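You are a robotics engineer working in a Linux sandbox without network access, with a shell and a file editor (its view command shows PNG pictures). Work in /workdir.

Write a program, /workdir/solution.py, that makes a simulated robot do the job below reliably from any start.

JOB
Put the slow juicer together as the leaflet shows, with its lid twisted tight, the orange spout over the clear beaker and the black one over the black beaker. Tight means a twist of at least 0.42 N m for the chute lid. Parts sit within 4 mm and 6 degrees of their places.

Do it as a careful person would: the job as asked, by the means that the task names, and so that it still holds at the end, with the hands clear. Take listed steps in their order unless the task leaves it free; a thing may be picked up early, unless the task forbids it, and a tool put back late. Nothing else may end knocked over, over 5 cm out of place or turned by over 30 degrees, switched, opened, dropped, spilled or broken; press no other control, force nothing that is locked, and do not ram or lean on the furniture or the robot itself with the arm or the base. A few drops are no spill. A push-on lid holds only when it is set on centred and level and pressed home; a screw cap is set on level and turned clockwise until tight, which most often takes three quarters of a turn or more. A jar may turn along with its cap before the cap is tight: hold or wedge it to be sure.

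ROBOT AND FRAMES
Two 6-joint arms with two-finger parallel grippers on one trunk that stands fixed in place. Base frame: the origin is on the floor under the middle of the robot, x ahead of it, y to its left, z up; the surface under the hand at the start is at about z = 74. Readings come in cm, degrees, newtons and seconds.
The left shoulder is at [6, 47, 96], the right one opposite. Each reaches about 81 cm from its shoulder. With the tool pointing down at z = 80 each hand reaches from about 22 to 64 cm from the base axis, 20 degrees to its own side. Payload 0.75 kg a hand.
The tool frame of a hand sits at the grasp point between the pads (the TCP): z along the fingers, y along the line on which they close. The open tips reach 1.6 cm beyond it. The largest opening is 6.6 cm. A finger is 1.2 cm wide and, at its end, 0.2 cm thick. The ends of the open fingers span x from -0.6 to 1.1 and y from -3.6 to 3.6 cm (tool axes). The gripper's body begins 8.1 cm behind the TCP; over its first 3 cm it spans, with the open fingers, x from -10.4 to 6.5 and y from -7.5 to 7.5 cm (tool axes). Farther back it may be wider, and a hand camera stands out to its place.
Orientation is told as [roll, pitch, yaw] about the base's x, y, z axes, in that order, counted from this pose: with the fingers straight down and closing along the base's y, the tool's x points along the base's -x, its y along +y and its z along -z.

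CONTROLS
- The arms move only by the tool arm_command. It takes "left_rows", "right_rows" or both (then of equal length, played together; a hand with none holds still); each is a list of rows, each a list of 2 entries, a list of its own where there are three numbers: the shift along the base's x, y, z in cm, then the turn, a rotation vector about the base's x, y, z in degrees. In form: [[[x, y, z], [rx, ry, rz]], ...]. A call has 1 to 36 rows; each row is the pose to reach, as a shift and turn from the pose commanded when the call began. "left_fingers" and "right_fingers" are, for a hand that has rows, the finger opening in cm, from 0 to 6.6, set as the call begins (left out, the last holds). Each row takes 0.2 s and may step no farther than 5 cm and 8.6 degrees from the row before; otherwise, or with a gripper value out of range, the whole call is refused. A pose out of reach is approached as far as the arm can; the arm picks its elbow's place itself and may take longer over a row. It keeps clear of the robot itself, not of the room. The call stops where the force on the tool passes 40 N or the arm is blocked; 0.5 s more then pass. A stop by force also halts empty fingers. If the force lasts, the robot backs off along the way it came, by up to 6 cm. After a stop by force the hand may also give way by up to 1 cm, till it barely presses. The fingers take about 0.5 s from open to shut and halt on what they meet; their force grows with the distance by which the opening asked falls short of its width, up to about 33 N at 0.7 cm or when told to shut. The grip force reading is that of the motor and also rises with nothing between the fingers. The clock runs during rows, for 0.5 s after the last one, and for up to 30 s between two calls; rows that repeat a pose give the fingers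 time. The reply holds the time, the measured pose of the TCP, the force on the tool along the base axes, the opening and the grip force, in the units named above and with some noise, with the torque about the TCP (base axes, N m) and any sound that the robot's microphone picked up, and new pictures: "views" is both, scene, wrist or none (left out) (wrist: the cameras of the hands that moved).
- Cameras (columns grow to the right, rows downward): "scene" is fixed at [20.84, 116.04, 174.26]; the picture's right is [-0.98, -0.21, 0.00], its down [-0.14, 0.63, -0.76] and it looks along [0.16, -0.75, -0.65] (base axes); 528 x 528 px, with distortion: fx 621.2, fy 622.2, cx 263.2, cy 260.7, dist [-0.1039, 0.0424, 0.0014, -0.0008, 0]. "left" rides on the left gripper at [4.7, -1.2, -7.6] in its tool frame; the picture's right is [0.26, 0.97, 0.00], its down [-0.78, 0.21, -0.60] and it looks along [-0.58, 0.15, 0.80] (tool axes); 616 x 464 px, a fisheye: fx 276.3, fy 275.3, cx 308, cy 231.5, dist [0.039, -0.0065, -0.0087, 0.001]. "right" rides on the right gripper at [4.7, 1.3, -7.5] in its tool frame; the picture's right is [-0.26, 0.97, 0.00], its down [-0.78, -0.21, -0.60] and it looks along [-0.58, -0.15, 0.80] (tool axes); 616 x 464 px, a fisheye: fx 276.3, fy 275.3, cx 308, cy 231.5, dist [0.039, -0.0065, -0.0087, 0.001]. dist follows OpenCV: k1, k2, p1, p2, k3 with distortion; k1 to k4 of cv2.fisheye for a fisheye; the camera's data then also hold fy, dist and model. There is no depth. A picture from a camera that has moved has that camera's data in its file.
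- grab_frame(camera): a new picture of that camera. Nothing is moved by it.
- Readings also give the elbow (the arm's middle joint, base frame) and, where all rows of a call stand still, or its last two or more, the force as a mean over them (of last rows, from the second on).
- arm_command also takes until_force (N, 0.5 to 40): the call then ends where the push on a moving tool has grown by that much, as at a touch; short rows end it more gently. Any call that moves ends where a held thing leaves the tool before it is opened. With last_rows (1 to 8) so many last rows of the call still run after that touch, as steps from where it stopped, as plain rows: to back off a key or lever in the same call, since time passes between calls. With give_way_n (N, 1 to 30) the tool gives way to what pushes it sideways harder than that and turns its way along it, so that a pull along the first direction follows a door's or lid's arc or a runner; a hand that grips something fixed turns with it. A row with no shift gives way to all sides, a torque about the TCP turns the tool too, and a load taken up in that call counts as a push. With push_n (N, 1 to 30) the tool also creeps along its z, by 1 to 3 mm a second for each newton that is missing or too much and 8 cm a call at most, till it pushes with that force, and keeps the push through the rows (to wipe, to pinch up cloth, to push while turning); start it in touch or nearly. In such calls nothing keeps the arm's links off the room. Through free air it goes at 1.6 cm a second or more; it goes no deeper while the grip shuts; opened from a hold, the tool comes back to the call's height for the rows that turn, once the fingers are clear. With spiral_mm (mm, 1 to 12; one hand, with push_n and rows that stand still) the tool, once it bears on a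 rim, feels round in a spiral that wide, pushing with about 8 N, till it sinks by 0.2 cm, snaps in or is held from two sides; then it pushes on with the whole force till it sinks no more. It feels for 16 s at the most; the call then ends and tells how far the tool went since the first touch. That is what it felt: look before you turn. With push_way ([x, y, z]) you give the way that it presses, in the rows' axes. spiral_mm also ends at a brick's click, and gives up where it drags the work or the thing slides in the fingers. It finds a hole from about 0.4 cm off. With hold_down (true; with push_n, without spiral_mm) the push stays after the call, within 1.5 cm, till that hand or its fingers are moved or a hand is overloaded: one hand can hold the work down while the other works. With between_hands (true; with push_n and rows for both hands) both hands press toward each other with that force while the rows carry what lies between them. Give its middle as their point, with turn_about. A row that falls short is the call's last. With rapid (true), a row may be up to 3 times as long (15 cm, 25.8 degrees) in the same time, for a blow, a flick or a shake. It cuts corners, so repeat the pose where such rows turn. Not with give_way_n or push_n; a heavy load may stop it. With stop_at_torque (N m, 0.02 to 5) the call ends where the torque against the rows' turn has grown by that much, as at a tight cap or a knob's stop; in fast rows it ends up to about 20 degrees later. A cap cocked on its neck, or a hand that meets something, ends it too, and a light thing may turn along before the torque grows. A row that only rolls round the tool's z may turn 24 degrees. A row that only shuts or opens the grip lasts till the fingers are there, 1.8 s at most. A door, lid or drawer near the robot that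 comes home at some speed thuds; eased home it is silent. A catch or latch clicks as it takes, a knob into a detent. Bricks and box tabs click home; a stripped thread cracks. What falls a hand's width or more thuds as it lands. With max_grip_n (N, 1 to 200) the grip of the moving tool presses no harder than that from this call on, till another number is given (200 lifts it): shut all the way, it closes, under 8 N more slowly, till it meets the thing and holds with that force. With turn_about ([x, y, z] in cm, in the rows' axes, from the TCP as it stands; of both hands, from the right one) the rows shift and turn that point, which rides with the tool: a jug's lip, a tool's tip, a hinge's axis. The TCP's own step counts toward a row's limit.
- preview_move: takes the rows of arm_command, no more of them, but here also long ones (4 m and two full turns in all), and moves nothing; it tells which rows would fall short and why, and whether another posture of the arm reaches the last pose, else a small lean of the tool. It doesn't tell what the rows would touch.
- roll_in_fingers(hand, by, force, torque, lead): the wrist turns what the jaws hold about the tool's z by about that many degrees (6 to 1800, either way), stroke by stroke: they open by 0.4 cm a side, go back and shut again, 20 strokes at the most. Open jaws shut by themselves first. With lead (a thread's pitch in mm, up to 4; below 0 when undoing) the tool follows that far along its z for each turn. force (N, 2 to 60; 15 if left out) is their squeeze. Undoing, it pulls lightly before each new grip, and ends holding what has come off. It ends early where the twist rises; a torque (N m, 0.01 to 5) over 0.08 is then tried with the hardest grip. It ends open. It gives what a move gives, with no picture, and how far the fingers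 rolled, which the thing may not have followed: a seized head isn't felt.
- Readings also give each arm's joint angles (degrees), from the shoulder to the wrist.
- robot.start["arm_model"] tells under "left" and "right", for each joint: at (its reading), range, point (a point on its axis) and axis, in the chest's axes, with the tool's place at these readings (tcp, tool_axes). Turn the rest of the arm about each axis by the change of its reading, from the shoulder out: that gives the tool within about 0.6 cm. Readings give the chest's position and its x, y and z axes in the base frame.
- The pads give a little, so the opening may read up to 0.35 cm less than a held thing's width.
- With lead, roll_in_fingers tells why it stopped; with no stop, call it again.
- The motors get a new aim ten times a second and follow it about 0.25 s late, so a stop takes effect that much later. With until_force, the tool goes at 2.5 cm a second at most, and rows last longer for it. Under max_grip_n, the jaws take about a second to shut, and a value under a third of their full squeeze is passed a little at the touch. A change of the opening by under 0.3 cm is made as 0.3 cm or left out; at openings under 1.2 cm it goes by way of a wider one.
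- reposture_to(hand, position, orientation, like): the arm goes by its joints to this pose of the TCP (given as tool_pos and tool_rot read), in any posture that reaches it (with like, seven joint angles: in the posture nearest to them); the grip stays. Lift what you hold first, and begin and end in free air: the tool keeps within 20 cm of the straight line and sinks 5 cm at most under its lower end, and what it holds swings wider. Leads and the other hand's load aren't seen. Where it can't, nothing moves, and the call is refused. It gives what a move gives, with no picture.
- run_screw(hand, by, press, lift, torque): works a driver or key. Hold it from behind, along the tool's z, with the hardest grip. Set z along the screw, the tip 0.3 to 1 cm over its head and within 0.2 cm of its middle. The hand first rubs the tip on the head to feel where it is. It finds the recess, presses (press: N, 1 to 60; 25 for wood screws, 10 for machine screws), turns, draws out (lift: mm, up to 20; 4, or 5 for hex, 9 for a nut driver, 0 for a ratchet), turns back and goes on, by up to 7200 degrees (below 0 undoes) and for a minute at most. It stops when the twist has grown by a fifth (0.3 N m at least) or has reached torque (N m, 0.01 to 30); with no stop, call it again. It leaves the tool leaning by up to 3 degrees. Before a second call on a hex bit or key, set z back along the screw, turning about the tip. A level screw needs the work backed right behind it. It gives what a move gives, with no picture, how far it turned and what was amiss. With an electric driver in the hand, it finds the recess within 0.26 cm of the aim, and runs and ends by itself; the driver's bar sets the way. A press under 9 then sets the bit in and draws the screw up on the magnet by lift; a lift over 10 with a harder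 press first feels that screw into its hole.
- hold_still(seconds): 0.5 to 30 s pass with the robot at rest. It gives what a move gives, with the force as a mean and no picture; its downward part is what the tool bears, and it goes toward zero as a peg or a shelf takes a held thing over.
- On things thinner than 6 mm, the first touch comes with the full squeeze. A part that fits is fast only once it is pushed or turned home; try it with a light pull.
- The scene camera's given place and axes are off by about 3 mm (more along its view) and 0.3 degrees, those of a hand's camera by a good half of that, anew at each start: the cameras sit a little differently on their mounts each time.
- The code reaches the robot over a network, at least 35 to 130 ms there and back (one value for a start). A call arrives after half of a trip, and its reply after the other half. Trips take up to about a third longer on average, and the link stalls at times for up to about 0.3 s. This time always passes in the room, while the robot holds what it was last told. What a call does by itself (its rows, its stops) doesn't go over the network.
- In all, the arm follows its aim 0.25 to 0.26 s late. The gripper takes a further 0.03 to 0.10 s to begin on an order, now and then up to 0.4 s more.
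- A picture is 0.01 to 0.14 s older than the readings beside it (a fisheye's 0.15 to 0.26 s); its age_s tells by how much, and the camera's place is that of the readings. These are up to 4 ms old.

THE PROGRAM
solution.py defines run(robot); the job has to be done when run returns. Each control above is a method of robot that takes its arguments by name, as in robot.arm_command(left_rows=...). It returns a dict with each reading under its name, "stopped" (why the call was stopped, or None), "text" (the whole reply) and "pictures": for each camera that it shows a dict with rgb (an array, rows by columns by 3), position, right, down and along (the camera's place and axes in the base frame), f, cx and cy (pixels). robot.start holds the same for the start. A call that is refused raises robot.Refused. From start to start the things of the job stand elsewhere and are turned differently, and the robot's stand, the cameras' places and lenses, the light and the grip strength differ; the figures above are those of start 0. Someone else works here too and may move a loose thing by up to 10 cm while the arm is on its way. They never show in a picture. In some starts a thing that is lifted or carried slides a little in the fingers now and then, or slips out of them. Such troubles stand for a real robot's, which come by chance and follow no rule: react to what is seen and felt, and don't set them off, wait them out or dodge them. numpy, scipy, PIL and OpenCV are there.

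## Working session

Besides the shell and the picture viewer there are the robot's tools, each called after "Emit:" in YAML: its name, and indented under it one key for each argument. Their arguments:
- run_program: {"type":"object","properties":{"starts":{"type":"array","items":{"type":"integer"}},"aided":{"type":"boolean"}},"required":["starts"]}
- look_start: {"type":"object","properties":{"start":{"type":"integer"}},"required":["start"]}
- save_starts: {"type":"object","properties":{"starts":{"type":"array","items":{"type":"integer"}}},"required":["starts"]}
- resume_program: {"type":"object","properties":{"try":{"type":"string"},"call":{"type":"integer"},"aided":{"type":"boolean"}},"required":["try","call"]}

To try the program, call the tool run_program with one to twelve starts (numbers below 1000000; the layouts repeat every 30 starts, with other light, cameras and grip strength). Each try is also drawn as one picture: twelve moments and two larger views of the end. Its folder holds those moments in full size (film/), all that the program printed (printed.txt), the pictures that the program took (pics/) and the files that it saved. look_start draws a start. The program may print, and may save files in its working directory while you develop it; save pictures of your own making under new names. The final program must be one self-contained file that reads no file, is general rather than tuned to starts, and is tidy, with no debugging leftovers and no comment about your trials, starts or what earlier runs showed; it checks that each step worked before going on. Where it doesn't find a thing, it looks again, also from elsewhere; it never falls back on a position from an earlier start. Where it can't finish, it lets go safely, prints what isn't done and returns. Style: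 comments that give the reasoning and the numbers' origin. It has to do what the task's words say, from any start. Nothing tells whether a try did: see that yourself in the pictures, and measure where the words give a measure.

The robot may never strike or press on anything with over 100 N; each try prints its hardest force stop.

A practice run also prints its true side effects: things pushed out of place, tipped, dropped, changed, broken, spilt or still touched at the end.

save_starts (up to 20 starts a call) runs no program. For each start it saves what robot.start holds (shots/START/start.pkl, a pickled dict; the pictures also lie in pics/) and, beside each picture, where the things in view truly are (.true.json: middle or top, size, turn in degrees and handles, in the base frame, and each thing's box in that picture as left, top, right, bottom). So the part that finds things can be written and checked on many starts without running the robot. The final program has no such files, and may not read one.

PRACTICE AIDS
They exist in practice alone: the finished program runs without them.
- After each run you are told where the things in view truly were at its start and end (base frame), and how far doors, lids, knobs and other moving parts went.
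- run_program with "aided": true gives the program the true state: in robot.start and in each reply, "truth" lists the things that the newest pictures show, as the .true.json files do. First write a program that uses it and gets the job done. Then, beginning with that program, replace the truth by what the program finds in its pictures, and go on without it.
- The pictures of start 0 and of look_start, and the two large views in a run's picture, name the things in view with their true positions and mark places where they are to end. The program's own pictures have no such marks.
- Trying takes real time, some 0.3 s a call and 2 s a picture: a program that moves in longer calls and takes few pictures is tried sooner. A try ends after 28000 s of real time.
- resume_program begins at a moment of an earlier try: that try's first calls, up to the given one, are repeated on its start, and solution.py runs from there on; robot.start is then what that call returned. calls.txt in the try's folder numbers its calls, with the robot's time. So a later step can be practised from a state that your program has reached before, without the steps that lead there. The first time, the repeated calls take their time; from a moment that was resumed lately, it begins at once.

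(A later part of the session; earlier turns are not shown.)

```bash
cd /workdir; ls; ls runs; wc -l src/*.py; cat runs/011_start30/printed.txt | cut -c1-260 | head -150
```

```text
build.sh
bundle.py
cam.py
data.py
dev.py
dims.py
fing.py
fit0.py
fric.py
kin.py
lib.py
mont.py
pics
replay.py
runs
shots
solution.py
src
start0
t1.py
t2.py
t3.py
t4.py
t5.py
t6.py
t7.py
truth.py
v
003_start15
004_start15
005_start15
006_start0
007_start0
008_start0
009_start30
009_start31
009_start32
009_start33
009_start34
009_start35
009_start36
009_start37
009_start38
009_start39
010_start30
011_start30
   96 src/a_geom.py
  154 src/b_arm.py
  192 src/c_shapes.py
  203 src/d_view.py
   65 src/dbg.py
   39 src/e1.py
   43 src/e2.py
   16 src/e3.py
    4 src/e4.py
   27 src/e5.py
  226 src/e_world.py
   68 src/explib.py
  248 src/f_plan.py
   81 src/g_hand.py
   99 src/h_job.py
 1561 total
== [228] auger: right tilt 30 az -60>39 cost 1.2 
  [231] t300 look r:juic89/85 auge72/73 | rel [-16.82 -17.93   3.84] lean 0.1 err [-0.02 -0.23 -0.01] truelean 0
  [234] t303 look r:juic91/80 auge66/62 | rel [-17.07 -18.05   3.85] lean 0.2 err [-0.27 -0.35 -0.00] truelean 0
  [240] t309 look r:juic94/94 auge70/51 | rel [-17.10 -18.40   6.87] lean 1.1 err [-0.20 -0.60  0.02] truelean 0 w1.47
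  [243] t318 look r:cham82/76 stra67/66 pulp88/79 auge59/58 | rel [-1.15 -1.60 24.12] lean 1.2 err [ 0.25 -0.10  0.17] truelean 0 w1.47
  [246] t320 look r:cham85/79 stra78/72 pulp89/86 seal85/79 auge66/55 | rel [ 0.14  0.01 22.26] lean 0.1 err [ 0.34 -0.09  0.21] truelean 1 w1.47
   down 6.60 [0.04 0.02 0.11] [11.10 10.60  0.50]
   down 6.00 [0.05 0.01 0.06] [10.30 10.50 -0.10]
   down 5.40 [ 0.12 -0.12 -0.04] [ 8.90 10.00  1.30]
   down 4.80 [-0.03 -0.02 -0.04] [ 8.30 10.20  1.00]
   down 4.20 [ 0.03  0.10 -0.08] [8.20 8.80 1.00]
   down 3.60 [ 0.00 -0.09 -0.14] [ 8.90  8.90 -0.30]
   down 3.00 [-0.10 -0.00 -0.11] [11.10 10.50  0.10]
   down 2.40 [-0.36  0.01 -0.47] [9.70 8.40 1.90]
   down 1.80 [-0.43 -0.15 -1.07] [ 2.30  1.70 10.60]
  [261] t334 look r:base73/74 cham86/82 stra71/74 pulp82/80 juic78/67 | rel [ 0.00  0.01 14.25] lean 0.1 err [ 1.40  0.61 -2.00] truelean 25
== [261] lid: left tilt 30 az -110>-50 cost 1.1 
  [265] t344 look l:base92/88 cham85/73 lid93/92 pulp83/69 | rel [-4.21 50.43  3.29] lean 0.1 err [-0.21  0.33 -0.06] truelean 0
  [268] t348 look l:base96/84 cham88/80 lid97/94 pulp85/71 auge100/74 | rel [-4.19 50.51  3.29] lean 0.1 err [-0.19  0.41 -0.06] truelean 0
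  [278] t358 look l:base92/83 cham93/73 pulp90/80 lid90/92 | rel [-4.00 50.65  6.32] lean 0.1 err [-0.20  0.45 -0.03] truelean 0 w4.77
  [281] t366 look l:lid85/91 | rel [-0.95  1.63 23.95] lean 0.8 err [ 0.15  0.33 -0.00] truelean 0 w4.77
  [284] t369 look l:lid86/89 | rel [-0.11 -0.24 22.48] lean 0.6 err [ 0.19  0.36 -0.07] truelean 1 w4.77
   down 0.90 [ 0.23  0.73 -0.73] [ 1.80 -9.70 26.30]
   down 0.30 [ 0.19  0.89 -0.61] [-2.70 -7.90 25.30]
   down -0.25 [ 0.37  0.74 -0.71] [-3.50 -8.80 27.60]
  [295] t378 look l: | rel [-0.45 -0.78 20.10] lean 0.3 err [ 0.15  0.32 -1.55] truelean 15 w4.83
[ inf  inf  inf  inf  inf  inf  inf  inf  inf  inf  inf  inf  inf  inf  inf  inf  inf  inf  inf  inf  inf  inf  inf  inf  inf  inf  inf  inf 3.00 0.00 0.00 0.00 0.00 0.00 4.00  inf]
range -20.0 -80.0
  turned 15 lagging 4.8 z 88.54 F [-6.70  0.10 13.90] T [-0.61  0.65  0.17]
  turned 29 lagging 2.4 z 88.62 F [-8.50  3.50  3.50] T [-0.10 -0.08  0.18]
  [299] t382 look l: | rel [ 0.16  0.68 17.90] lean 2.7 err [ 0.16  0.28 -1.95] truelean 1 w4.71
  chamber {'name': 'juicing chamber', 'centre': [48.0, -1.7, 87.3], 'size': [17.6, 10.1, 7.5], 'yaw': -89.0, 'tilt': 1, 'foot_top_z': [83.4, 91.3]} {'name': 'chute lid', 'centre': [48.0, -1.6, 93.8], 'size': [11.1, 11.1, 6.6], 'yaw': 156.0, 'tilt': 1, 'foot_to
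  [303] t387 look l:lid85/86 pulp83/78 juic89/81 | rel [-0.47 -0.45 20.04] lean 0.9 err [-0.47 -0.65  0.29] truelean 0
  turned 44 lagging 1.7 z 90.71 F [  8.80 -12.20   2.40] T [0.30 0.01 0.15]
  turned 59 lagging 1.5 z 90.70 F [ 10.70 -14.30   2.30] T [0.30 0.01 0.14]
  turned 74 lagging 2.4 z 90.61 F [-11.30  10.80  -1.10] T [ 0.09 -0.13  0.36]
  turned 89 lagging 1.6 z 90.53 F [-12.20  11.10  -2.40] T [ 0.11 -0.23  0.55]
  [312] t398 look l:lid92/93 | rel [-0.36 -0.21 19.75] lean 1.2 err [-0.46 -0.51  0.10] truelean 1 w4.71
  chamber {'name': 'juicing chamber', 'centre': [48.0, -1.8, 87.3], 'size': [17.6, 10.1, 7.5], 'yaw': -94.0, 'tilt': 1, 'foot_top_z': [83.4, 91.3]} {'name': 'chute lid', 'centre': [48.1, -1.7, 93.6], 'size': [11.1, 11.1, 6.6], 'yaw': 89.0, 'tilt': 1, 'foot_top
  [316] t403 look l:lid86/89 pulp80/71 | rel [-0.48 -0.36 20.02] lean 1.1 err [-0.48 -0.56  0.47] truelean 0
  turned 104 lagging 1.6 z 90.77 F [ 10.40 -14.70   2.30] T [0.20 0.00 0.50]
  turned 119 lagging 2.4 z 90.67 F [ 10.10 -13.80   2.10] T [ 0.18 -0.05  0.58]
  turned 134 lagging 2.5 z 90.58 F [-9.00  6.30  0.80] T [ 0.03 -0.16  0.70]
  turned 149 lagging 2.7 z 90.50 F [-12.80   9.90  -1.10] T [ 0.06 -0.21  0.42]
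  [324] t413 look l:lid86/88 | rel [-0.51 -0.39 19.86] lean 1.3 err [-0.51 -0.59  0.31] truelean 0 w4.71
  chamber {'name': 'juicing chamber', 'centre': [48.0, -1.8, 87.3], 'size': [17.6, 10.1, 7.5], 'yaw': -94.0, 'tilt': 0, 'foot_top_z': [83.5, 91.0]} {'name': 'chute lid', 'centre': [48.0, -1.8, 93.5], 'size': [11.1, 11.1, 6.6], 'yaw': 88.0, 'tilt': 0, 'foot_top
  [328] t418 look l:lid82/86 pulp82/72 | rel [-0.47 -0.35 20.04] lean 0.6 err [-0.47 -0.55  0.49] truelean 0
  turned 164 lagging 0.1 z 90.81 F [ 11.50 -14.60   3.10] T [0.19 0.03 0.54]
  turned 179 lagging -0.3 z 90.87 F [  9.50 -11.70   1.00] T [-0.14 -0.15  0.45]
  turned 194 lagging 0.8 z 91.11 F [-8.50  6.30  0.60] T [-0.14 -0.10  0.29]
  turned 209 lagging 0.6 z 91.15 F [-9.50  3.60  2.30] T [ 0.03 -0.15  0.55]
  [335] t429 look l: | rel [-0.81 -0.85 20.42] lean 0.7 err [-0.21 -1.95  0.27] truelean 7 w4.29
  chamber {'name': 'juicing chamber', 'centre': [47.7, -1.5, 87.8], 'size': [17.6, 10.1, 7.5], 'yaw': -95.0, 'tilt': 7, 'foot_top_z': [82.9, 92.7]} {'name': 'chute lid', 'centre': [47.4, -0.9, 94.1], 'size': [11.1, 11.1, 6.6], 'yaw': 87.0, 'tilt': 7, 'foot_top
  [339] t435 look l:lid88/87 pulp68/61 juic97/94 | rel [-0.31 -0.41 19.93] lean 1.1 err [-0.41 -0.31  0.38] truelean 0
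  turned 224 lagging 0.7 z 90.61 F [ 1.50 -4.30  0.10] T [ 0.03 -0.27  0.55]
  turned 239 lagging 0.7 z 90.66 F [  8.40 -10.80   3.20] T [0.01 0.03 0.40]
  turned 254 lagging 0.8 z 90.75 F [ 3.40 -6.00  5.20] T [0.08 0.17 0.14]
  turned 269 lagging 0.6 z 90.87 F [-9.70  4.10  1.80] T [-0.07 -0.17  0.51]
  [348] t447 look l: | rel [-0.62 -0.65 20.16] lean 0.3 err [-0.12 -1.75  0.11] truelean 6 w4.29
  chamber {'name': 'juicing chamber', 'centre': [47.8, -1.5, 87.8], 'size': [17.6, 10.1, 7.5], 'yaw': -94.0, 'tilt': 6, 'foot_top_z': [83.0, 92.6]} {'name': 'chute lid', 'centre': [47.5, -0.9, 94.0], 'size': [11.1, 11.1, 6.6], 'yaw': 88.0, 'tilt': 6, 'foot_top
  [352] t453 look l:lid92/91 pulp75/73 | rel [-0.30 -0.37 19.92] lean 1.1 err [-0.40 -0.47  0.37] truelean 0
  turned 284 lagging -0.7 z 90.64 F [ 5.10 -8.20  1.30] T [ 0.01 -0.12  0.54]
  turned 299 lagging -0.6 z 90.64 F [  8.00 -11.30   1.20] T [-0.06 -0.08  0.42]
  turned 314 lagging 0.0 z 90.80 F [-4.60  1.50 -0.20] T [0.15 0.02 0.21]
  turned 329 lagging -0.4 z 90.93 F [-6.10  2.00  2.30] T [-0.06 -0.02  0.65]
  [360] t465 look l: | rel [-0.45 -0.68 20.20] lean 0.4 err [-0.05 -1.78  0.15] truelean 6 w4.26
  chamber {'name': 'juicing chamber', 'centre': [47.8, -1.5, 87.8], 'size': [17.6, 10.1, 7.5], 'yaw': -95.0, 'tilt': 6, 'foot_top_z': [83.0, 92.6]} {'name': 'chute lid', 'centre': [47.6, -0.9, 94.0], 'size': [11.1, 11.1, 6.6], 'yaw': 87.0, 'tilt': 6, 'foot_top
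  [364] t471 look l:lid79/81 pulp78/70 juic84/75 | rel [-0.20 -0.07 20.01] lean 1.7 err [-0.60 -0.77  0.06] truelean 4
  turned 344 lagging -0.7 z 90.63 F [ 10.40 -14.70   1.00] T [0.02 0.07 0.31]
  turned 359 lagging 0.3 z 90.60 F [ 5.30 -8.80 -1.00] T [-0.36 -0.09  0.59]
  turned 374 lagging -0.4 z 90.53 F [-13.00  11.60   0.60] T [-0.22  0.24  0.81]
  turned 389 lagging -0.2 z 90.47 F [-15.00  11.10  -1.60] T [-0.09  0.09  0.37]
  [372] t481 look l:lid90/86 | rel [-0.27 -0.23 19.69] lean 2.0 err [-0.67 -0.63 -0.36] truelean 4 w4.74
  chamber {'name': 'juicing chamber', 'centre': [48.0, -1.8, 87.8], 'size': [17.6, 10.1, 7.5], 'yaw': -96.0, 'tilt': 4, 'foot_top_z': [83.4, 92.2]} {'name': 'chute lid', 'centre': [48.4, -1.6, 94.0], 'size': [11.1, 11.1, 6.6], 'yaw': 85.0, 'tilt': 4, 'foot_top
  [376] t486 look l:lid93/93 | rel [-0.15 -0.09 20.00] lean 1.6 err [-0.55 -0.59  0.05] truelean 5
  turned 404 lagging 0.1 z 90.60 F [  9.90 -14.20   2.40] T [-0.03  0.10  0.42]
  turned 419 lagging 0.5 z 90.48 F [ 12.50 -14.80  -0.20] T [-0.13  0.03  0.61]
  turned 434 lagging 1.0 z 90.40 F [-12.50  10.60  -1.40] T [-0.14 -0.16  0.94]
t: 493.9
left_tool_pos: [48.26, -1.54, 96.48]
left_tool_rot: [-3.6, -31.7, -59.5]
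left_wrist_force: [-12.5, 10.6, -1.4]
left_torque: [-0.14, -0.16, 0.94]
left_width: 4.74
left_finger_force: 23.9
left_joint angles: [45.6, 41.7, 0.0, 50.2, 12.6, 58.6, -18.7]
left_elbow: [23.09, 29.6, 114.4]
right_tool_pos: [29.51, -49.26, 107.62]
right_tool_rot: [3.2, -0.6, -0.4]
right_wrist_force: [0.2, 0.0, 0.0]
right_torque: [0.01, 0.01, -0.02]
right_width: 6.57
right_finger_force: 0.1
right_joint angles: [-8.3, -23.3, 0.0, 110.2, 3.3, 93.1, -7.8]
right_elbow: [-0.3, -46.1, 125.92]
left joints allow a turn about the tool's z of: [150.0, -190.0]
chest position: [0.01, 0.01, 96.01]
chest axes: [[1.0, 0.0, 0.0], [0.0, 1.0, 0.0], [0.0, 0.0, 1.0]]
  [383] t495 look l:lid86/86 | rel [-0.21 -0.25 19.72] lean 2.3 err [-0.61 -0.65 -0.33] truelean 5 w4.74
  [388] t500 look l:lid90/92 | rel [ 0.05 -0.00 19.67] lean 2.1 err [-0.35 -0.50 -0.28] truelean 5
== [388] funnel: left tilt 45 az -110>0 cost 3.7 
  [392] t514 look l:base86/83 funn85/88 | rel [-13.56   4.98   1.62] lean 0.0 err [-0.06 -0.12 -0.13] truelean 0
  [395] t517 look l:funn89/91 | rel [-13.58   4.75   1.62] lean 0.0 err [-0.08 -0.35 -0.13] truelean 0
  [400] t522 look l:funn86/89 | rel [-13.58   4.57   4.47] lean 2.6 err [-0.08 -0.53 -0.18] truelean 3 w0.27
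  [405] t541 look l:base80/71 lid90/89 pulp63/63 juic94/94 funn92/92 | rel [-2.62 -0.08 27.34] lean 0.8 err [-0.12 -0.28 -0.21] truelean 2 w0.27
  [408] t544 look l:base81/82 lid87/88 juic92/89 funn88/88 | rel [ 0.58  0.44 26.01] lean 0.1 err [-0.02 -0.26 -0.24] truelean 1 w0.27
   down 1.60 [0.07 0.07 0.01] [  7.00 -14.50   2.10]
   down 1.00 [-0.02  0.09 -0.31] [  8.00 -12.60   2.90]
   down 0.40 [-0.15 -0.01 -0.16] [  8.60 -14.20   2.60]
   down -0.20 [-0.16  0.00 -0.73] [ 4.50 -7.70  6.30]
   down -0.25 [-0.11 -0.00 -0.75] [-2.90  7.50  4.80]
  [420] t556 look l:base86/87 lid82/77 funn90/85 pulp78/72 | rel [ 0.58  0.42 23.42] lean 3.1 err [-0.02 -0.28 -0.33] truelean 5
== [420] pusher: right tilt 38 az -10>39 cost 2.3 
  [424] t566 look r:push81/84 | rel [ 16.28 -16.28   3.82] lean 0.1 err [ 0.38 -0.08 -0.13] truelean 0
  [427] t569 look r:push69/73 | rel [ 16.20 -16.31   3.82] lean 0.1 err [ 0.30 -0.11 -0.13] truelean 0
  [432] t575 look r:push70/76 | rel [ 15.99 -16.44   6.35] lean 0.6 err [ 0.19 -0.14  0.00] truelean 0 w2.61
  [435] t581 look r:funn94/94 push74/77 | rel [-1.47 -1.34 31.80] lean 0.7 err [ 0.03 -0.34 -0.05] truelean 1 w2.61
  [438] t584 look r:funn96/94 push85/81 | rel [ 0.38  0.59 30.06] lean 1.7 err [-0.02 -0.31 -0.09] truelean 1 w2.61
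   down 6.70 [-0.10 -0.15 -0.27] [2.90 2.40 3.80]
   down 6.10 [-0.01 -0.09 -0.23] [1.20 2.50 3.10]
   down 5.50 [-0.07 -0.01  1.08] [12.50 13.50  2.60]
   down 4.90 [-0.06  0.06  0.14] [ 6.70  6.10 -1.60]
   down 4.30 [-0.04  0.03 -0.04] [11.80 11.80  2.50]
   down 3.70 [-0.01  0.05 -0.15] [ 9.80 10.50  1.90]
   down 3.10 [0.02 0.06 0.09] [10.80 11.20  1.90]
   down 2.50 [0.06 0.07 0.02] [11.30 12.20  2.40]
   down 1.90 [ 0.09  0.07 -0.01] [ 9.10 10.80  0.90]
   down 1.30 [0.08 0.07 0.38] [ 9.40 11.10  2.20]
   down 0.70 [ 0.04  0.10 -0.23] [-2.40 -1.70 -0.90]
   down 0.10 [-0.07  0.00 -0.74] [-7.30 -8.40  1.50]
   down -0.25 [-0.37 -0.15 -1.02] [-6.60 -7.70  4.50]
  [461] t604 look r:lid90/85 funn78/73 push68/68 | rel [ 0.81  0.53 22.22] lean 2.0 err [ 0.11 -0.07 -0.63] truelean 5
```

```bash
cd /workdir; cat src/a_geom.py src/b_arm.py src/c_shapes.py
```

```text
"""Puts the slow juicer together as its leaflet shows.

Units are cm, degrees and newtons; poses are 4 x 4 matrices in the base frame.
"""
import itertools

import cv2
import numpy as np
from scipy.ndimage import maximum_filter
from scipy.spatial.transform import Rotation


# ---------------------------------------------------------------- geometry

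UP = np.array([0.0, 0.0, 1.0])
TOOL_DOWN = np.diag([-1.0, 1.0, -1.0])  # the tool's axes at roll = pitch = yaw = 0


def turn(vector):
    """Matrix of a rotation vector."""
    return cv2.Rodrigues(np.radians(np.asarray(vector, float)))[0]


def turn_of(matrix):
    """Rotation vector of a matrix."""
    return Rotation.from_matrix(matrix[:3, :3]).as_rotvec(degrees=True)


def about_y(angle):
    c, s = np.cos(np.radians(angle)), np.sin(np.radians(angle))
    return np.array([[c, 0, s], [0, 1, 0], [-s, 0, c]])


def about_z(angle):
    c, s = np.cos(np.radians(angle)), np.sin(np.radians(angle))
    return np.array([[c, -s, 0], [s, c, 0], [0, 0, 1]])


def pose(position=(0, 0, 0), axes=None):
    result = np.eye(4)
    result[:3, 3] = position
    if axes is not None:
        result[:3, :3] = axes
    return result


def inverse(t):
    return pose(-t[:3, :3].T @ t[:3, 3], t[:3, :3].T)


def nudge(step):
    """Pose of a small step: three shifts, then a rotation vector."""
    return pose(step[:3], turn(step[3:]))


def step_of(t):
    return np.r_[t[:3, 3], turn_of(t)]


def shifted(t, shift):
    return pose(t[:3, 3] + shift, t[:3, :3])


def apply(t, points):
    return np.asarray(points, float) @ t[:3, :3].T + t[:3, 3]


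def unit(v):
    return v / (np.linalg.norm(v, axis=-1, keepdims=True) + 1e-12)


def heading(v):
    return np.degrees(np.arctan2(v[1], v[0]))


def toward(angle):
    return about_z(angle)[:, 0]


def wrap(angle):
    return (angle + 180) % 360 - 180


def lean(t):
    """Angle between a pose's z axis and the vertical."""
    return np.degrees(np.arccos(np.clip(t[2, 2], -1, 1)))


def tool_axes(azimuth, tilt):
    """Fingers tilted from straight down towards an azimuth, closing along a level line."""
    return about_z(azimuth) @ about_y(-tilt) @ TOOL_DOWN


class Trouble(Exception):
    """A step did not work; the message says which."""


# ---------------------------------------------------------------- the arms

# Links as robot.start["arm_model"] gives them with all joints at zero.
UPPER_ARM = np.array([5.95, 0.0, 30.0])
FOREARM = 30.0
HAND = 20.0
JOINTS = [0, 1, 3, 4, 5, 6]  # the third of the seven readings is a fixed joint
# A joint stands still until its command leads it by this much (half the play that shows
# in the readings when it reverses).
STICKING = np.array([0.22, 0.65, 0.40, 0.18, 0.10, 0.20])
MATTERS = np.array([0.07, 0.07, 0.25, 0.7, 0.7, 1.2])  # errors of a pose that weigh alike
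OPEN = 6.6


class Arm:
    """One arm in terms of its readings: kinematics, and rows that allow for friction."""

    def __init__(self, robot, side):
        self.robot, self.side = robot, side
        self.sign = -1 if side == "left" else 1  # the arms' roll joints are mirrored
        model = robot.start["arm_model"][side]
        self.shoulder = np.add(model["point"][1], robot.start["chest position"])
        self.limits = np.array(model["range"])[JOINTS]
        self.lag = np.zeros(6)
        self.read(robot.start)
        picture = robot.start["pictures"][side]
        self.mount = inverse(self.forward(self.q)) @ camera_pose(picture)

    def read(self, reply):
        """Takes the joints from the tool's pose, which is read more finely than they are."""
        axes = Rotation.from_euler("xyz", reply[self.side + "_tool_rot"], degrees=True)
        tool = pose(reply[self.side + "_tool_pos"], axes.as_matrix() @ TOOL_DOWN)
        coarse = np.array(reply[self.side + "_joint angles"])[JOINTS]
        fine = self.backward(tool)
        self.q = fine if fine is not None and np.abs(fine - coarse).max() < 2 else coarse
        self.width = reply[self.side + "_width"]
        self.force = np.array(reply[self.side + "_wrist_force"])
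        self.torque = np.array(reply[self.side + "_torque"])

    def links(self, q):
        """Elbow, wrist and the tool's axes."""
        swing = about_z(self.sign * q[0])
        elbow = self.shoulder + swing @ about_y(q[1]) @ UPPER_ARM
        fore = swing @ about_y(q[1] + q[2])
        axes = fore @ about_z(self.sign * q[3]) @ about_y(q[4]) @ about_z(self.sign * q[5])
        return elbow, elbow + FOREARM * fore[:, 2], axes

    def forward(self, q):
        _, wrist, axes = self.links(q)
        return pose(wrist + HAND * axes[:, 2], axes)

    def backward(self, tool):
        """Joints for a pose, elbow up and wrist bent down as at the start; None if too far."""
        wrist = tool[:3, 3] - HAND * tool[:3, 2] - self.shoulder
        upper, reach = np.linalg.norm(UPPER_ARM), np.linalg.norm(wrist)
        if not 5 < reach < upper + FOREARM:
            return None
        crank = np.degrees(np.arctan2(UPPER_ARM[0], UPPER_ARM[2]))
        bend = np.degrees(np.arccos((reach**2 - upper**2 - FOREARM**2) / (2 * upper * FOREARM)))
        rise = np.degrees(np.arccos((reach**2 + upper**2 - FOREARM**2) / (2 * upper * reach)))
        pitch = np.degrees(np.arctan2(np.hypot(wrist[0], wrist[1]), wrist[2])) - rise - crank
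        m = (about_z(heading(wrist)) @ about_y(pitch + bend + crank)).T @ tool[:3, :3]
        return np.array([self.sign * heading(wrist), pitch, bend + crank,
                         self.sign * heading(m[:2, 2]), lean(m),
                         self.sign * heading([-m[2, 0], m[2, 1]])])

    def room(self, q):
        """Degrees left to the nearest limit. The arm is stretched at an elbow of 11, and
        the wrist's two rolls fall into one line at a bend of 0: both count as limits."""
        if q is None:
            return -90.0
        return min((q - self.limits[:, 0]).min() - 3, (self.limits[:, 1] - q).min() - 3,
                   q[2] - 26, 160 - q[2], q[4] - 10, 125 - abs(q[3]))

    @staticmethod
    def levers(q):
        """Level lever arms (m) with which the arm's weight loads its three pitch joints."""
        a = np.radians(q)
        upper = 0.0595 * np.cos(a[1]) + 0.3 * np.sin(a[1])
        fore = 0.3 * np.sin(a[1] + a[2])
        hand = 0.2 * (np.sin(a[1] + a[2]) * np.cos(a[4])
                      + np.cos(a[1] + a[2]) * np.sin(a[4]) * np.cos(a[3]))
        return np.array([0, upper + 0.6 * fore + 0.25 * hand, fore + 0.4 * hand, 0, hand, 0])

    def command(self, q, lag):
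        """The command that holds the joints at q: they sag by some degrees per m of lever."""
        return q + lag - self.levers(q) * [0, 3.3, 1.5, 0, 1.5, 0]

    def paced(self, postures):
        """Rows through postures: well within a row's limits, and gentle at both ends."""
        fine = np.vstack([np.linspace(a, b, 12, endpoint=False)
                          for a, b in zip(postures, postures[1:])] + [postures[-1]])
        tools = [self.forward(q) for q in fine]
        steps = np.array([step_of(inverse(a) @ b) for a, b in zip(tools, tools[1:])])
        rows = np.r_[0, np.cumsum(np.max([np.linalg.norm(steps[:, :3], axis=1) / 3.6,
                                          np.linalg.norm(steps[:, 3:], axis=1) / 6.5,
                                          np.abs(np.diff(fine, axis=0)).max(1) / 8], axis=0))]
        pace = np.r_[0.4, np.ones(int(rows[-1])), 0.6, 0.25]
        marks = np.cumsum(pace) / pace.sum() * rows[-1]
        return list(np.array([np.interp(marks, rows, joint) for joint in fine.T]).T)

    def short_step(self, goal, point):
        """Joints that bring a point of the tool to where it is at the goal's joints. A joint
        that has to cross its play lands badly, so others stand in for it where they can."""
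        def at(q):
            tool = self.forward(q)
            return np.r_[apply(tool, point), turn_of(tool[:3, :3] @ end[:3, :3].T)] / MATTERS

        end = self.forward(goal)
        want = at(goal) - at(self.q)
        rates = np.transpose([at(goal + small) - at(goal) for small in 0.1 * np.eye(6)]) / 0.1
        best = (np.inf, goal)
        for used in itertools.product((0, 1), repeat=6):
            moves = rates * used
            step = np.linalg.solve(moves.T @ moves + 0.05 * np.eye(6), moves.T @ want)
            doubt = (0.25 * abs(np.sign(step) * STICKING - self.lag)
                     + 0.15 * np.minimum(abs(step), 0.6))
            error = ((moves @ step - want) ** 2).sum() + ((moves * doubt) ** 2).sum()
            best = min(best, (error, self.q + step), key=lambda pair: pair[0])
        return best[1]

    def rows(self, path, lead):
        """Rows along a path of joints; each joint's command leads it across its play."""
        begin = self.forward(self.command(self.q, self.lag))
        lag, before, rows = self.lag, self.q, []
        for q in path:
            aim = np.sign(q - before) * STICKING
            lag = lag + (aim - lag) * lead * np.minimum(np.abs(q - before) / 0.03, 1)
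            end = self.forward(self.command(q, lag))
            rows.append([(end[:3, 3] - begin[:3, 3]).tolist(),
                         turn_of(end[:3, :3] @ begin[:3, :3].T).tolist()])
            before = q
        return rows, lag

    def follow(self, path, fingers=None, lead=1.0, **options):
        """Plays a path of joints, a row each, and gives the last reply."""
        for first in range(0, len(path), 36):
            part = path[first:first + 36]
            rows, lag = self.rows(part, lead)
            call = {self.side + "_rows": rows}
            if fingers is not None:
                call[self.side + "_fingers"] = float(fingers)
            reply = self.robot.arm_command(**call, **options)
            self.read(reply)
            # A joint that stayed behind has taken up that much more of its play.
            self.lag = np.clip(lag + part[-1] - self.q, -STICKING, STICKING)
            moved = np.abs(part[-1] - self.q) < 0.5 * np.abs(part[-1] - part[0])
            self.lag[moved] = lag[moved]
            if reply["stopped"]:
                self.lag = np.zeros(6)
                break
        return reply



# ---------------------------------------------------------------- the parts' shapes

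SPACING = 0.4  # between the points at which an edge is looked for
UNSEEN, OTHER, TOP, DARK, PALE, RED, ORANGE = range(7)  # colours; TOP is the table's


def circle(radius, height, count, first=0, last=360, middle=(0, 0)):
    a = np.radians(first + (last - first) * (np.arange(count) + 0.5) / count)
    return np.c_[middle[0] + radius * np.cos(a), middle[1] + radius * np.sin(a),
                 np.full(count, height)]


def ring(radius, height, first=0, last=360, faces=None):
    """A round edge. A row of an edge holds a point, its tangent and the normals of the two
    faces that meet there; if those are given (by their rise), it only counts as an outline."""
    count = int(np.radians(last - first) * max(radius / SPACING, 4))
    normals = [circle(np.cos(a), np.sin(a), count, first, last) * (faces is not None)
               for a in np.radians(faces or (0, 0))]
    return np.hstack([circle(radius, height, count, first, last),
                      circle(1, 0, count, first + 90, last + 90), *normals])


def line(begin, end, faces=(np.zeros(3), np.zeros(3))):
    way = np.subtract(end, begin, dtype=float)
    count = int(np.linalg.norm(way) / SPACING) + 1
    points = begin + way * ((np.arange(count) + 0.5) / count)[:, None]
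    return np.c_[points, np.tile(np.r_[unit(way), faces[0], faces[1]], (count, 1))]


def prism(corners, low, high):
    """Edges of an upright prism, its corners given anticlockwise."""
    corners = np.c_[corners, np.zeros(len(corners))]
    after = np.roll(corners, -1, axis=0)
    sides = unit(np.cross(after - corners, UP))
    edges = []
    for a, b, side, before in zip(corners, after, sides, np.roll(sides, 1, axis=0)):
        edges += [line(a + low * UP, b + low * UP, (side, -UP)),
                  line(a + high * UP, b + high * UP, (side, UP)),
                  line(a + low * UP, a + high * UP, (side, before))]
    return np.vstack(edges)


def block(first, last, half, low, high, inner):
    """Edges of a box along x, less those of the end (0 or 1) by which it is fixed."""
    edges = prism([(first, -half), (last, -half), (last, half), (first, half)], low, high)
    return edges[abs(edges[:, 0] - (first, last)[inner]) > 0.01]


class Shape:
    """A part in its own frame, whose origin is the middle of its underside.

    walls: lines of (radius, height) that, turned about the axis, hide what lies behind them
    edges: the edges that show well
    flanks: (radius, height, radius, height) of the walls whose outline shows well
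    mark: a colour and points that have it, by which it is told from the other parts
    keys: more such marks, that tell how it is turned; without them any turn is the same
    bulk: (x, radius, height) of upright cylinders that enclose it, if one is too coarse
    """

    def __init__(self, walls, edges, flanks, mark, keys=(), bulk=None):
        self.walls = np.array([[*a, *b] for wall in walls for a, b in zip(wall, wall[1:])])
        self.edges = np.vstack(edges)
        self.flanks, self.mark, self.keys = flanks, mark, keys
        self.radius = self.walls[:, [0, 2]].max()
        self.height = self.walls[:, [1, 3]].max()
        self.reach = np.hypot(self.edges[:, 0], self.edges[:, 1]).max()
        self.bulk = bulk or [(0, self.reach, self.height)]
        self.skin = np.vstack([circle(r, z, 14, middle=(x, 0))
                               for x, r, top in self.bulk for z in (0, top)])

    def outline(self, eye):
        """Points and tangents of the edges that may show from a place."""
        way = eye - self.edges[:, :3]
        facing = (way * self.edges[:, 6:9]).sum(1) * (way * self.edges[:, 9:]).sum(1)
        edges = [self.edges[facing <= 0]]
        for r1, z1, r2, z2 in self.flanks:
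            grazing = (r1 + (r2 - r1) * (eye[2] - z1) / (z2 - z1)) / np.hypot(eye[0], eye[1])
            for side in (-1, 1) if abs(grazing) < 0.95 else ():
                out = toward(heading(eye) + side * np.degrees(np.arccos(grazing)))
                edges.append(line(r1 * out + z1 * UP, r2 * out + z2 * UP))
        edges = np.vstack(edges)
        return edges[:, :3], edges[:, 3:6]

    def hides(self, eye, points):
        """Which lines of sight pass through a wall (each a cone, or flat)."""
        r1, z1, r2, z2 = self.walls.T[:, :, None]
        length = np.linalg.norm(eye - points, axis=1)
        (x, y, z), (dx, dy, dz) = points.T, (eye - points).T / length
        slope = (r2 - r1) / np.where(z2 == z1, 1e-5, z2 - z1)
        r, dr = r1 + slope * (z - z1), slope * dz
        a = dx * dx + dy * dy - dr * dr + 1e-12
        b = x * dx + y * dy - r * dr
        root = np.sqrt(np.maximum(b * b - a * (x * x + y * y - r * r), 0))
        hidden = np.zeros(len(points), bool)
        for t in ((root - b) / a, (-root - b) / a):
            share = (z + t * dz - z1) / np.where(z2 == z1, 1e-5, z2 - z1)
            hidden |= ((root > 0.01) & (t > 0.15) & (t < length)
                       & (share > 0) & (share < 1)).any(0)
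        return hidden


def beaker(colour):
    return Shape([[(0, 0), (2.95, 0), (2.95, 6.6), (2.66, 6.6), (2.66, 0.3)]],
                 [ring(2.95, 0), ring(2.95, 6.6)], [(2.95, 0, 2.95, 6.6)],
                 (colour, np.r_[circle(2.2, 0.6, 10), circle(2.2, 6.0, 10)]))


TRAY = np.vstack([circle(3.0, 0, 6, a - 9, a + 99, (x * 10.5, y * 3.25))[:, :2]
                  for a, x, y in ((0, 1, 1), (90, -1, 1), (180, -1, -1), (270, 1, -1))])
SEAT = 9.14  # from the base's axis to the middle of a beaker's seat
DECK = 9.5  # height of the base's top

# The sizes were measured on the parts. The base's x axis points to the juice beaker's seat,
# and the chamber's along its orange spout.
SHAPES = {
    "base": Shape(
        [[(5.63, 1.0), (5.63, DECK), (0.68, DECK), (0.68, 13.1), (0.4, 13.5)]],
        [prism(TRAY, 0, 1.05), ring(5.63, 1.05), ring(5.63, DECK, -22, 22),
         ring(5.63, DECK, 158, 202), ring(5.63, 10.25, 30, 150), ring(5.63, 10.25, 210, 330),
         ring(5.63, DECK, 30, 150), ring(5.63, DECK, 210, 330)],
        [(5.63, 1.05, 5.63, DECK), (0.68, 10.8, 0.68, 13.0)],
        (RED, np.r_[circle(4.2, DECK, 12), circle(2.5, DECK, 6)]),
        [(DARK, circle(3.0, 1.0, 12, middle=(x, 0))) for x in (-SEAT, SEAT)],
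        [(0, 5.7, 10.3), (0, 0.7, 13.5), (-8, 6.8, 1.4), (0, 6.8, 1.4), (8, 6.8, 1.4)]),
    "pulp beaker": beaker(DARK),
    "juice beaker": beaker(PALE),
    "seal": Shape(
        [[(0.8, 0), (1.55, 0), (1.55, 1.0), (0.8, 1.0), (0.8, 0)]],
        [ring(1.55, 0), ring(1.55, 1.0), ring(0.8, 1.0)], [(1.55, 0, 1.55, 1.0)],
        (ORANGE, circle(1.2, 0.8, 12))),
    "chamber": Shape(
        [[(1.66, 0), (5.05, 0), (5.05, 7.5), (4.76, 7.5), (4.76, 0.3), (1.66, 0.3)]],
        [ring(5.05, 0), ring(5.05, 7.5), ring(4.76, 7.5), ring(1.66, 0.3),
         block(5.0, 6.6, 1.65, 0, 1.5, inner=0), block(6.6, 8.8, 0.9, 0, 1.5, inner=0),
         block(-8.8, -5.0, 1.2, 0, 2.4, inner=1)],
        [(5.05, 0, 5.05, 7.5)],
        (PALE, np.r_[circle(4.3, 0.4, 14), circle(3.0, 0.4, 10)]),
        [(ORANGE, line((5.5, 0, 1), (8.4, 0, 1))), (DARK, line((-8.4, 0, 1.5), (-5.5, 0, 1.5)))],
        [(0, 5.05, 7.5), (5.6, 1.9, 1.5), (7.8, 1.3, 1.5), (-7.3, 1.9, 2.4)]),
    "cage": Shape(
        [[(4.03, 0), (4.39, 0), (4.39, 0.65), (4.03, 0.65), (4.03, 0)],
         [(4.15, 5.54), (4.55, 5.54), (4.55, 6.4), (4.15, 6.4), (4.15, 5.54)]],
        [ring(r, z) for r in (4.03, 4.39) for z in (0, 0.65)]
        + [ring(r, z) for r in (4.15, 4.55) for z in (5.54, 6.4)], [],
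        (PALE, np.r_[circle(4.2, 0.4, 12), circle(4.35, 6.1, 20)])),
    "strainer": Shape(
        [[(1.66, 0), (3.29, 0), (3.8, 5.9), (4.05, 5.9), (4.05, 6.8), (3.73, 6.8),
          (3.1, 0.32), (1.66, 0.32)]],
        [ring(3.29, 0), ring(4.05, 5.9), ring(4.05, 6.8), ring(3.73, 6.8), ring(1.66, 0.32)],
        [(3.29, 0, 3.8, 5.9), (4.05, 5.9, 4.05, 6.8)],
        (DARK, circle(3.6, 6.3, 20))),
    "auger": Shape(
        [[(0, 0), (2.4, 0), (2.4, 3.3), (1.35, 5.9), (0.73, 6.24), (0.73, 7.7), (0, 7.7)]],
        [ring(2.4, 0), ring(0.73, 6.24), ring(0.73, 7.7), ring(2.65, 3.0, faces=(-5, 15))],
        [(0.73, 6.24, 0.73, 7.7), (2.4, 0, 2.4, 3.3), (2.4, 3.3, 1.35, 5.9)],
        (ORANGE, np.r_[circle(1.9, 0.7, 10), circle(1.9, 3.5, 10), circle(0.3, 7, 3)])),
    "lid": Shape(
        [[(2.13, 0.9), (5.55, 0), (5.55, 1.23), (2.4, 1.23), (2.4, 6.6), (2.13, 6.6),
          (2.13, 0.9)]],
        [ring(5.55, 0), ring(5.55, 1.23), ring(2.4, 1.23), ring(2.4, 6.6), ring(2.13, 6.6)],
        [(5.55, 0, 5.55, 1.23), (2.4, 1.23, 2.4, 6.6)],
        (PALE, np.r_[circle(4.8, 1.23, 16), circle(3.5, 1.23, 10)]),
        bulk=[(0, 5.55, 1.3), (0, 2.4, 6.6)]),
    "funnel": Shape(
        [[(2.5, 0), (2.85, 0), (2.85, 1.4), (4.65, 3.2), (4.65, 3.4), (4.36, 3.4),
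          (2.59, 1.59), (2.15, 1.59), (2.5, 0)]],
        [ring(2.85, 0), ring(4.65, 3.4), ring(2.15, 1.59)],
        [(2.85, 0, 2.85, 1.4), (2.85, 1.4, 4.65, 3.2)],
        (RED, circle(3.9, 3.0, 20))),
    "pusher": Shape(
        [[(0, 0), (1.95, 0), (1.95, 4.9), (2.35, 4.9), (2.35, 5.3), (1.1, 5.3), (1.1, 6.9),
          (1.38, 6.9), (1.38, 7.8), (0, 7.8)]],
        [ring(1.95, 0), ring(2.35, 4.9), ring(2.35, 5.3), ring(1.38, 7.8)],
        [(1.95, 0, 1.95, 4.9), (1.1, 5.3, 1.1, 6.9), (1.38, 6.9, 1.38, 7.8)],
        (DARK, np.r_[circle(1.4, 0.6, 8), circle(1.7, 5.1, 8), circle(0.7, 7.3, 4)])),
}

# A finger, section by section from its tip (tool axes): z, x from, x to, how far its inner
# side lies behind the pad, and its thickness.
FINGER = np.array([[1.7, -0.1, 0.8, 0, 0.15], [-3.3, -2.0, 1.75, 0.25, 2.0],
                   [-4.4, -2.5, 2.6, 0.3, 2.3], [-5.5, -2.7, 2.8, 0.35, 2.4],
                   [-8.0, -2.2, 2.2, 0.6, 2.5]])


def finger_sections(opening, side, levels):
    """The four corners of one finger's sections at these levels of the tool's z."""
    low, high, inset, thick = (np.interp(-levels, -FINGER[:, 0], c) for c in FINGER.T[1:])
    inner = opening / 2 + inset
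    return np.stack([np.c_[x, side * y, levels] for x in (low, high)
                     for y in (inner, inner + thick)], axis=1)
```

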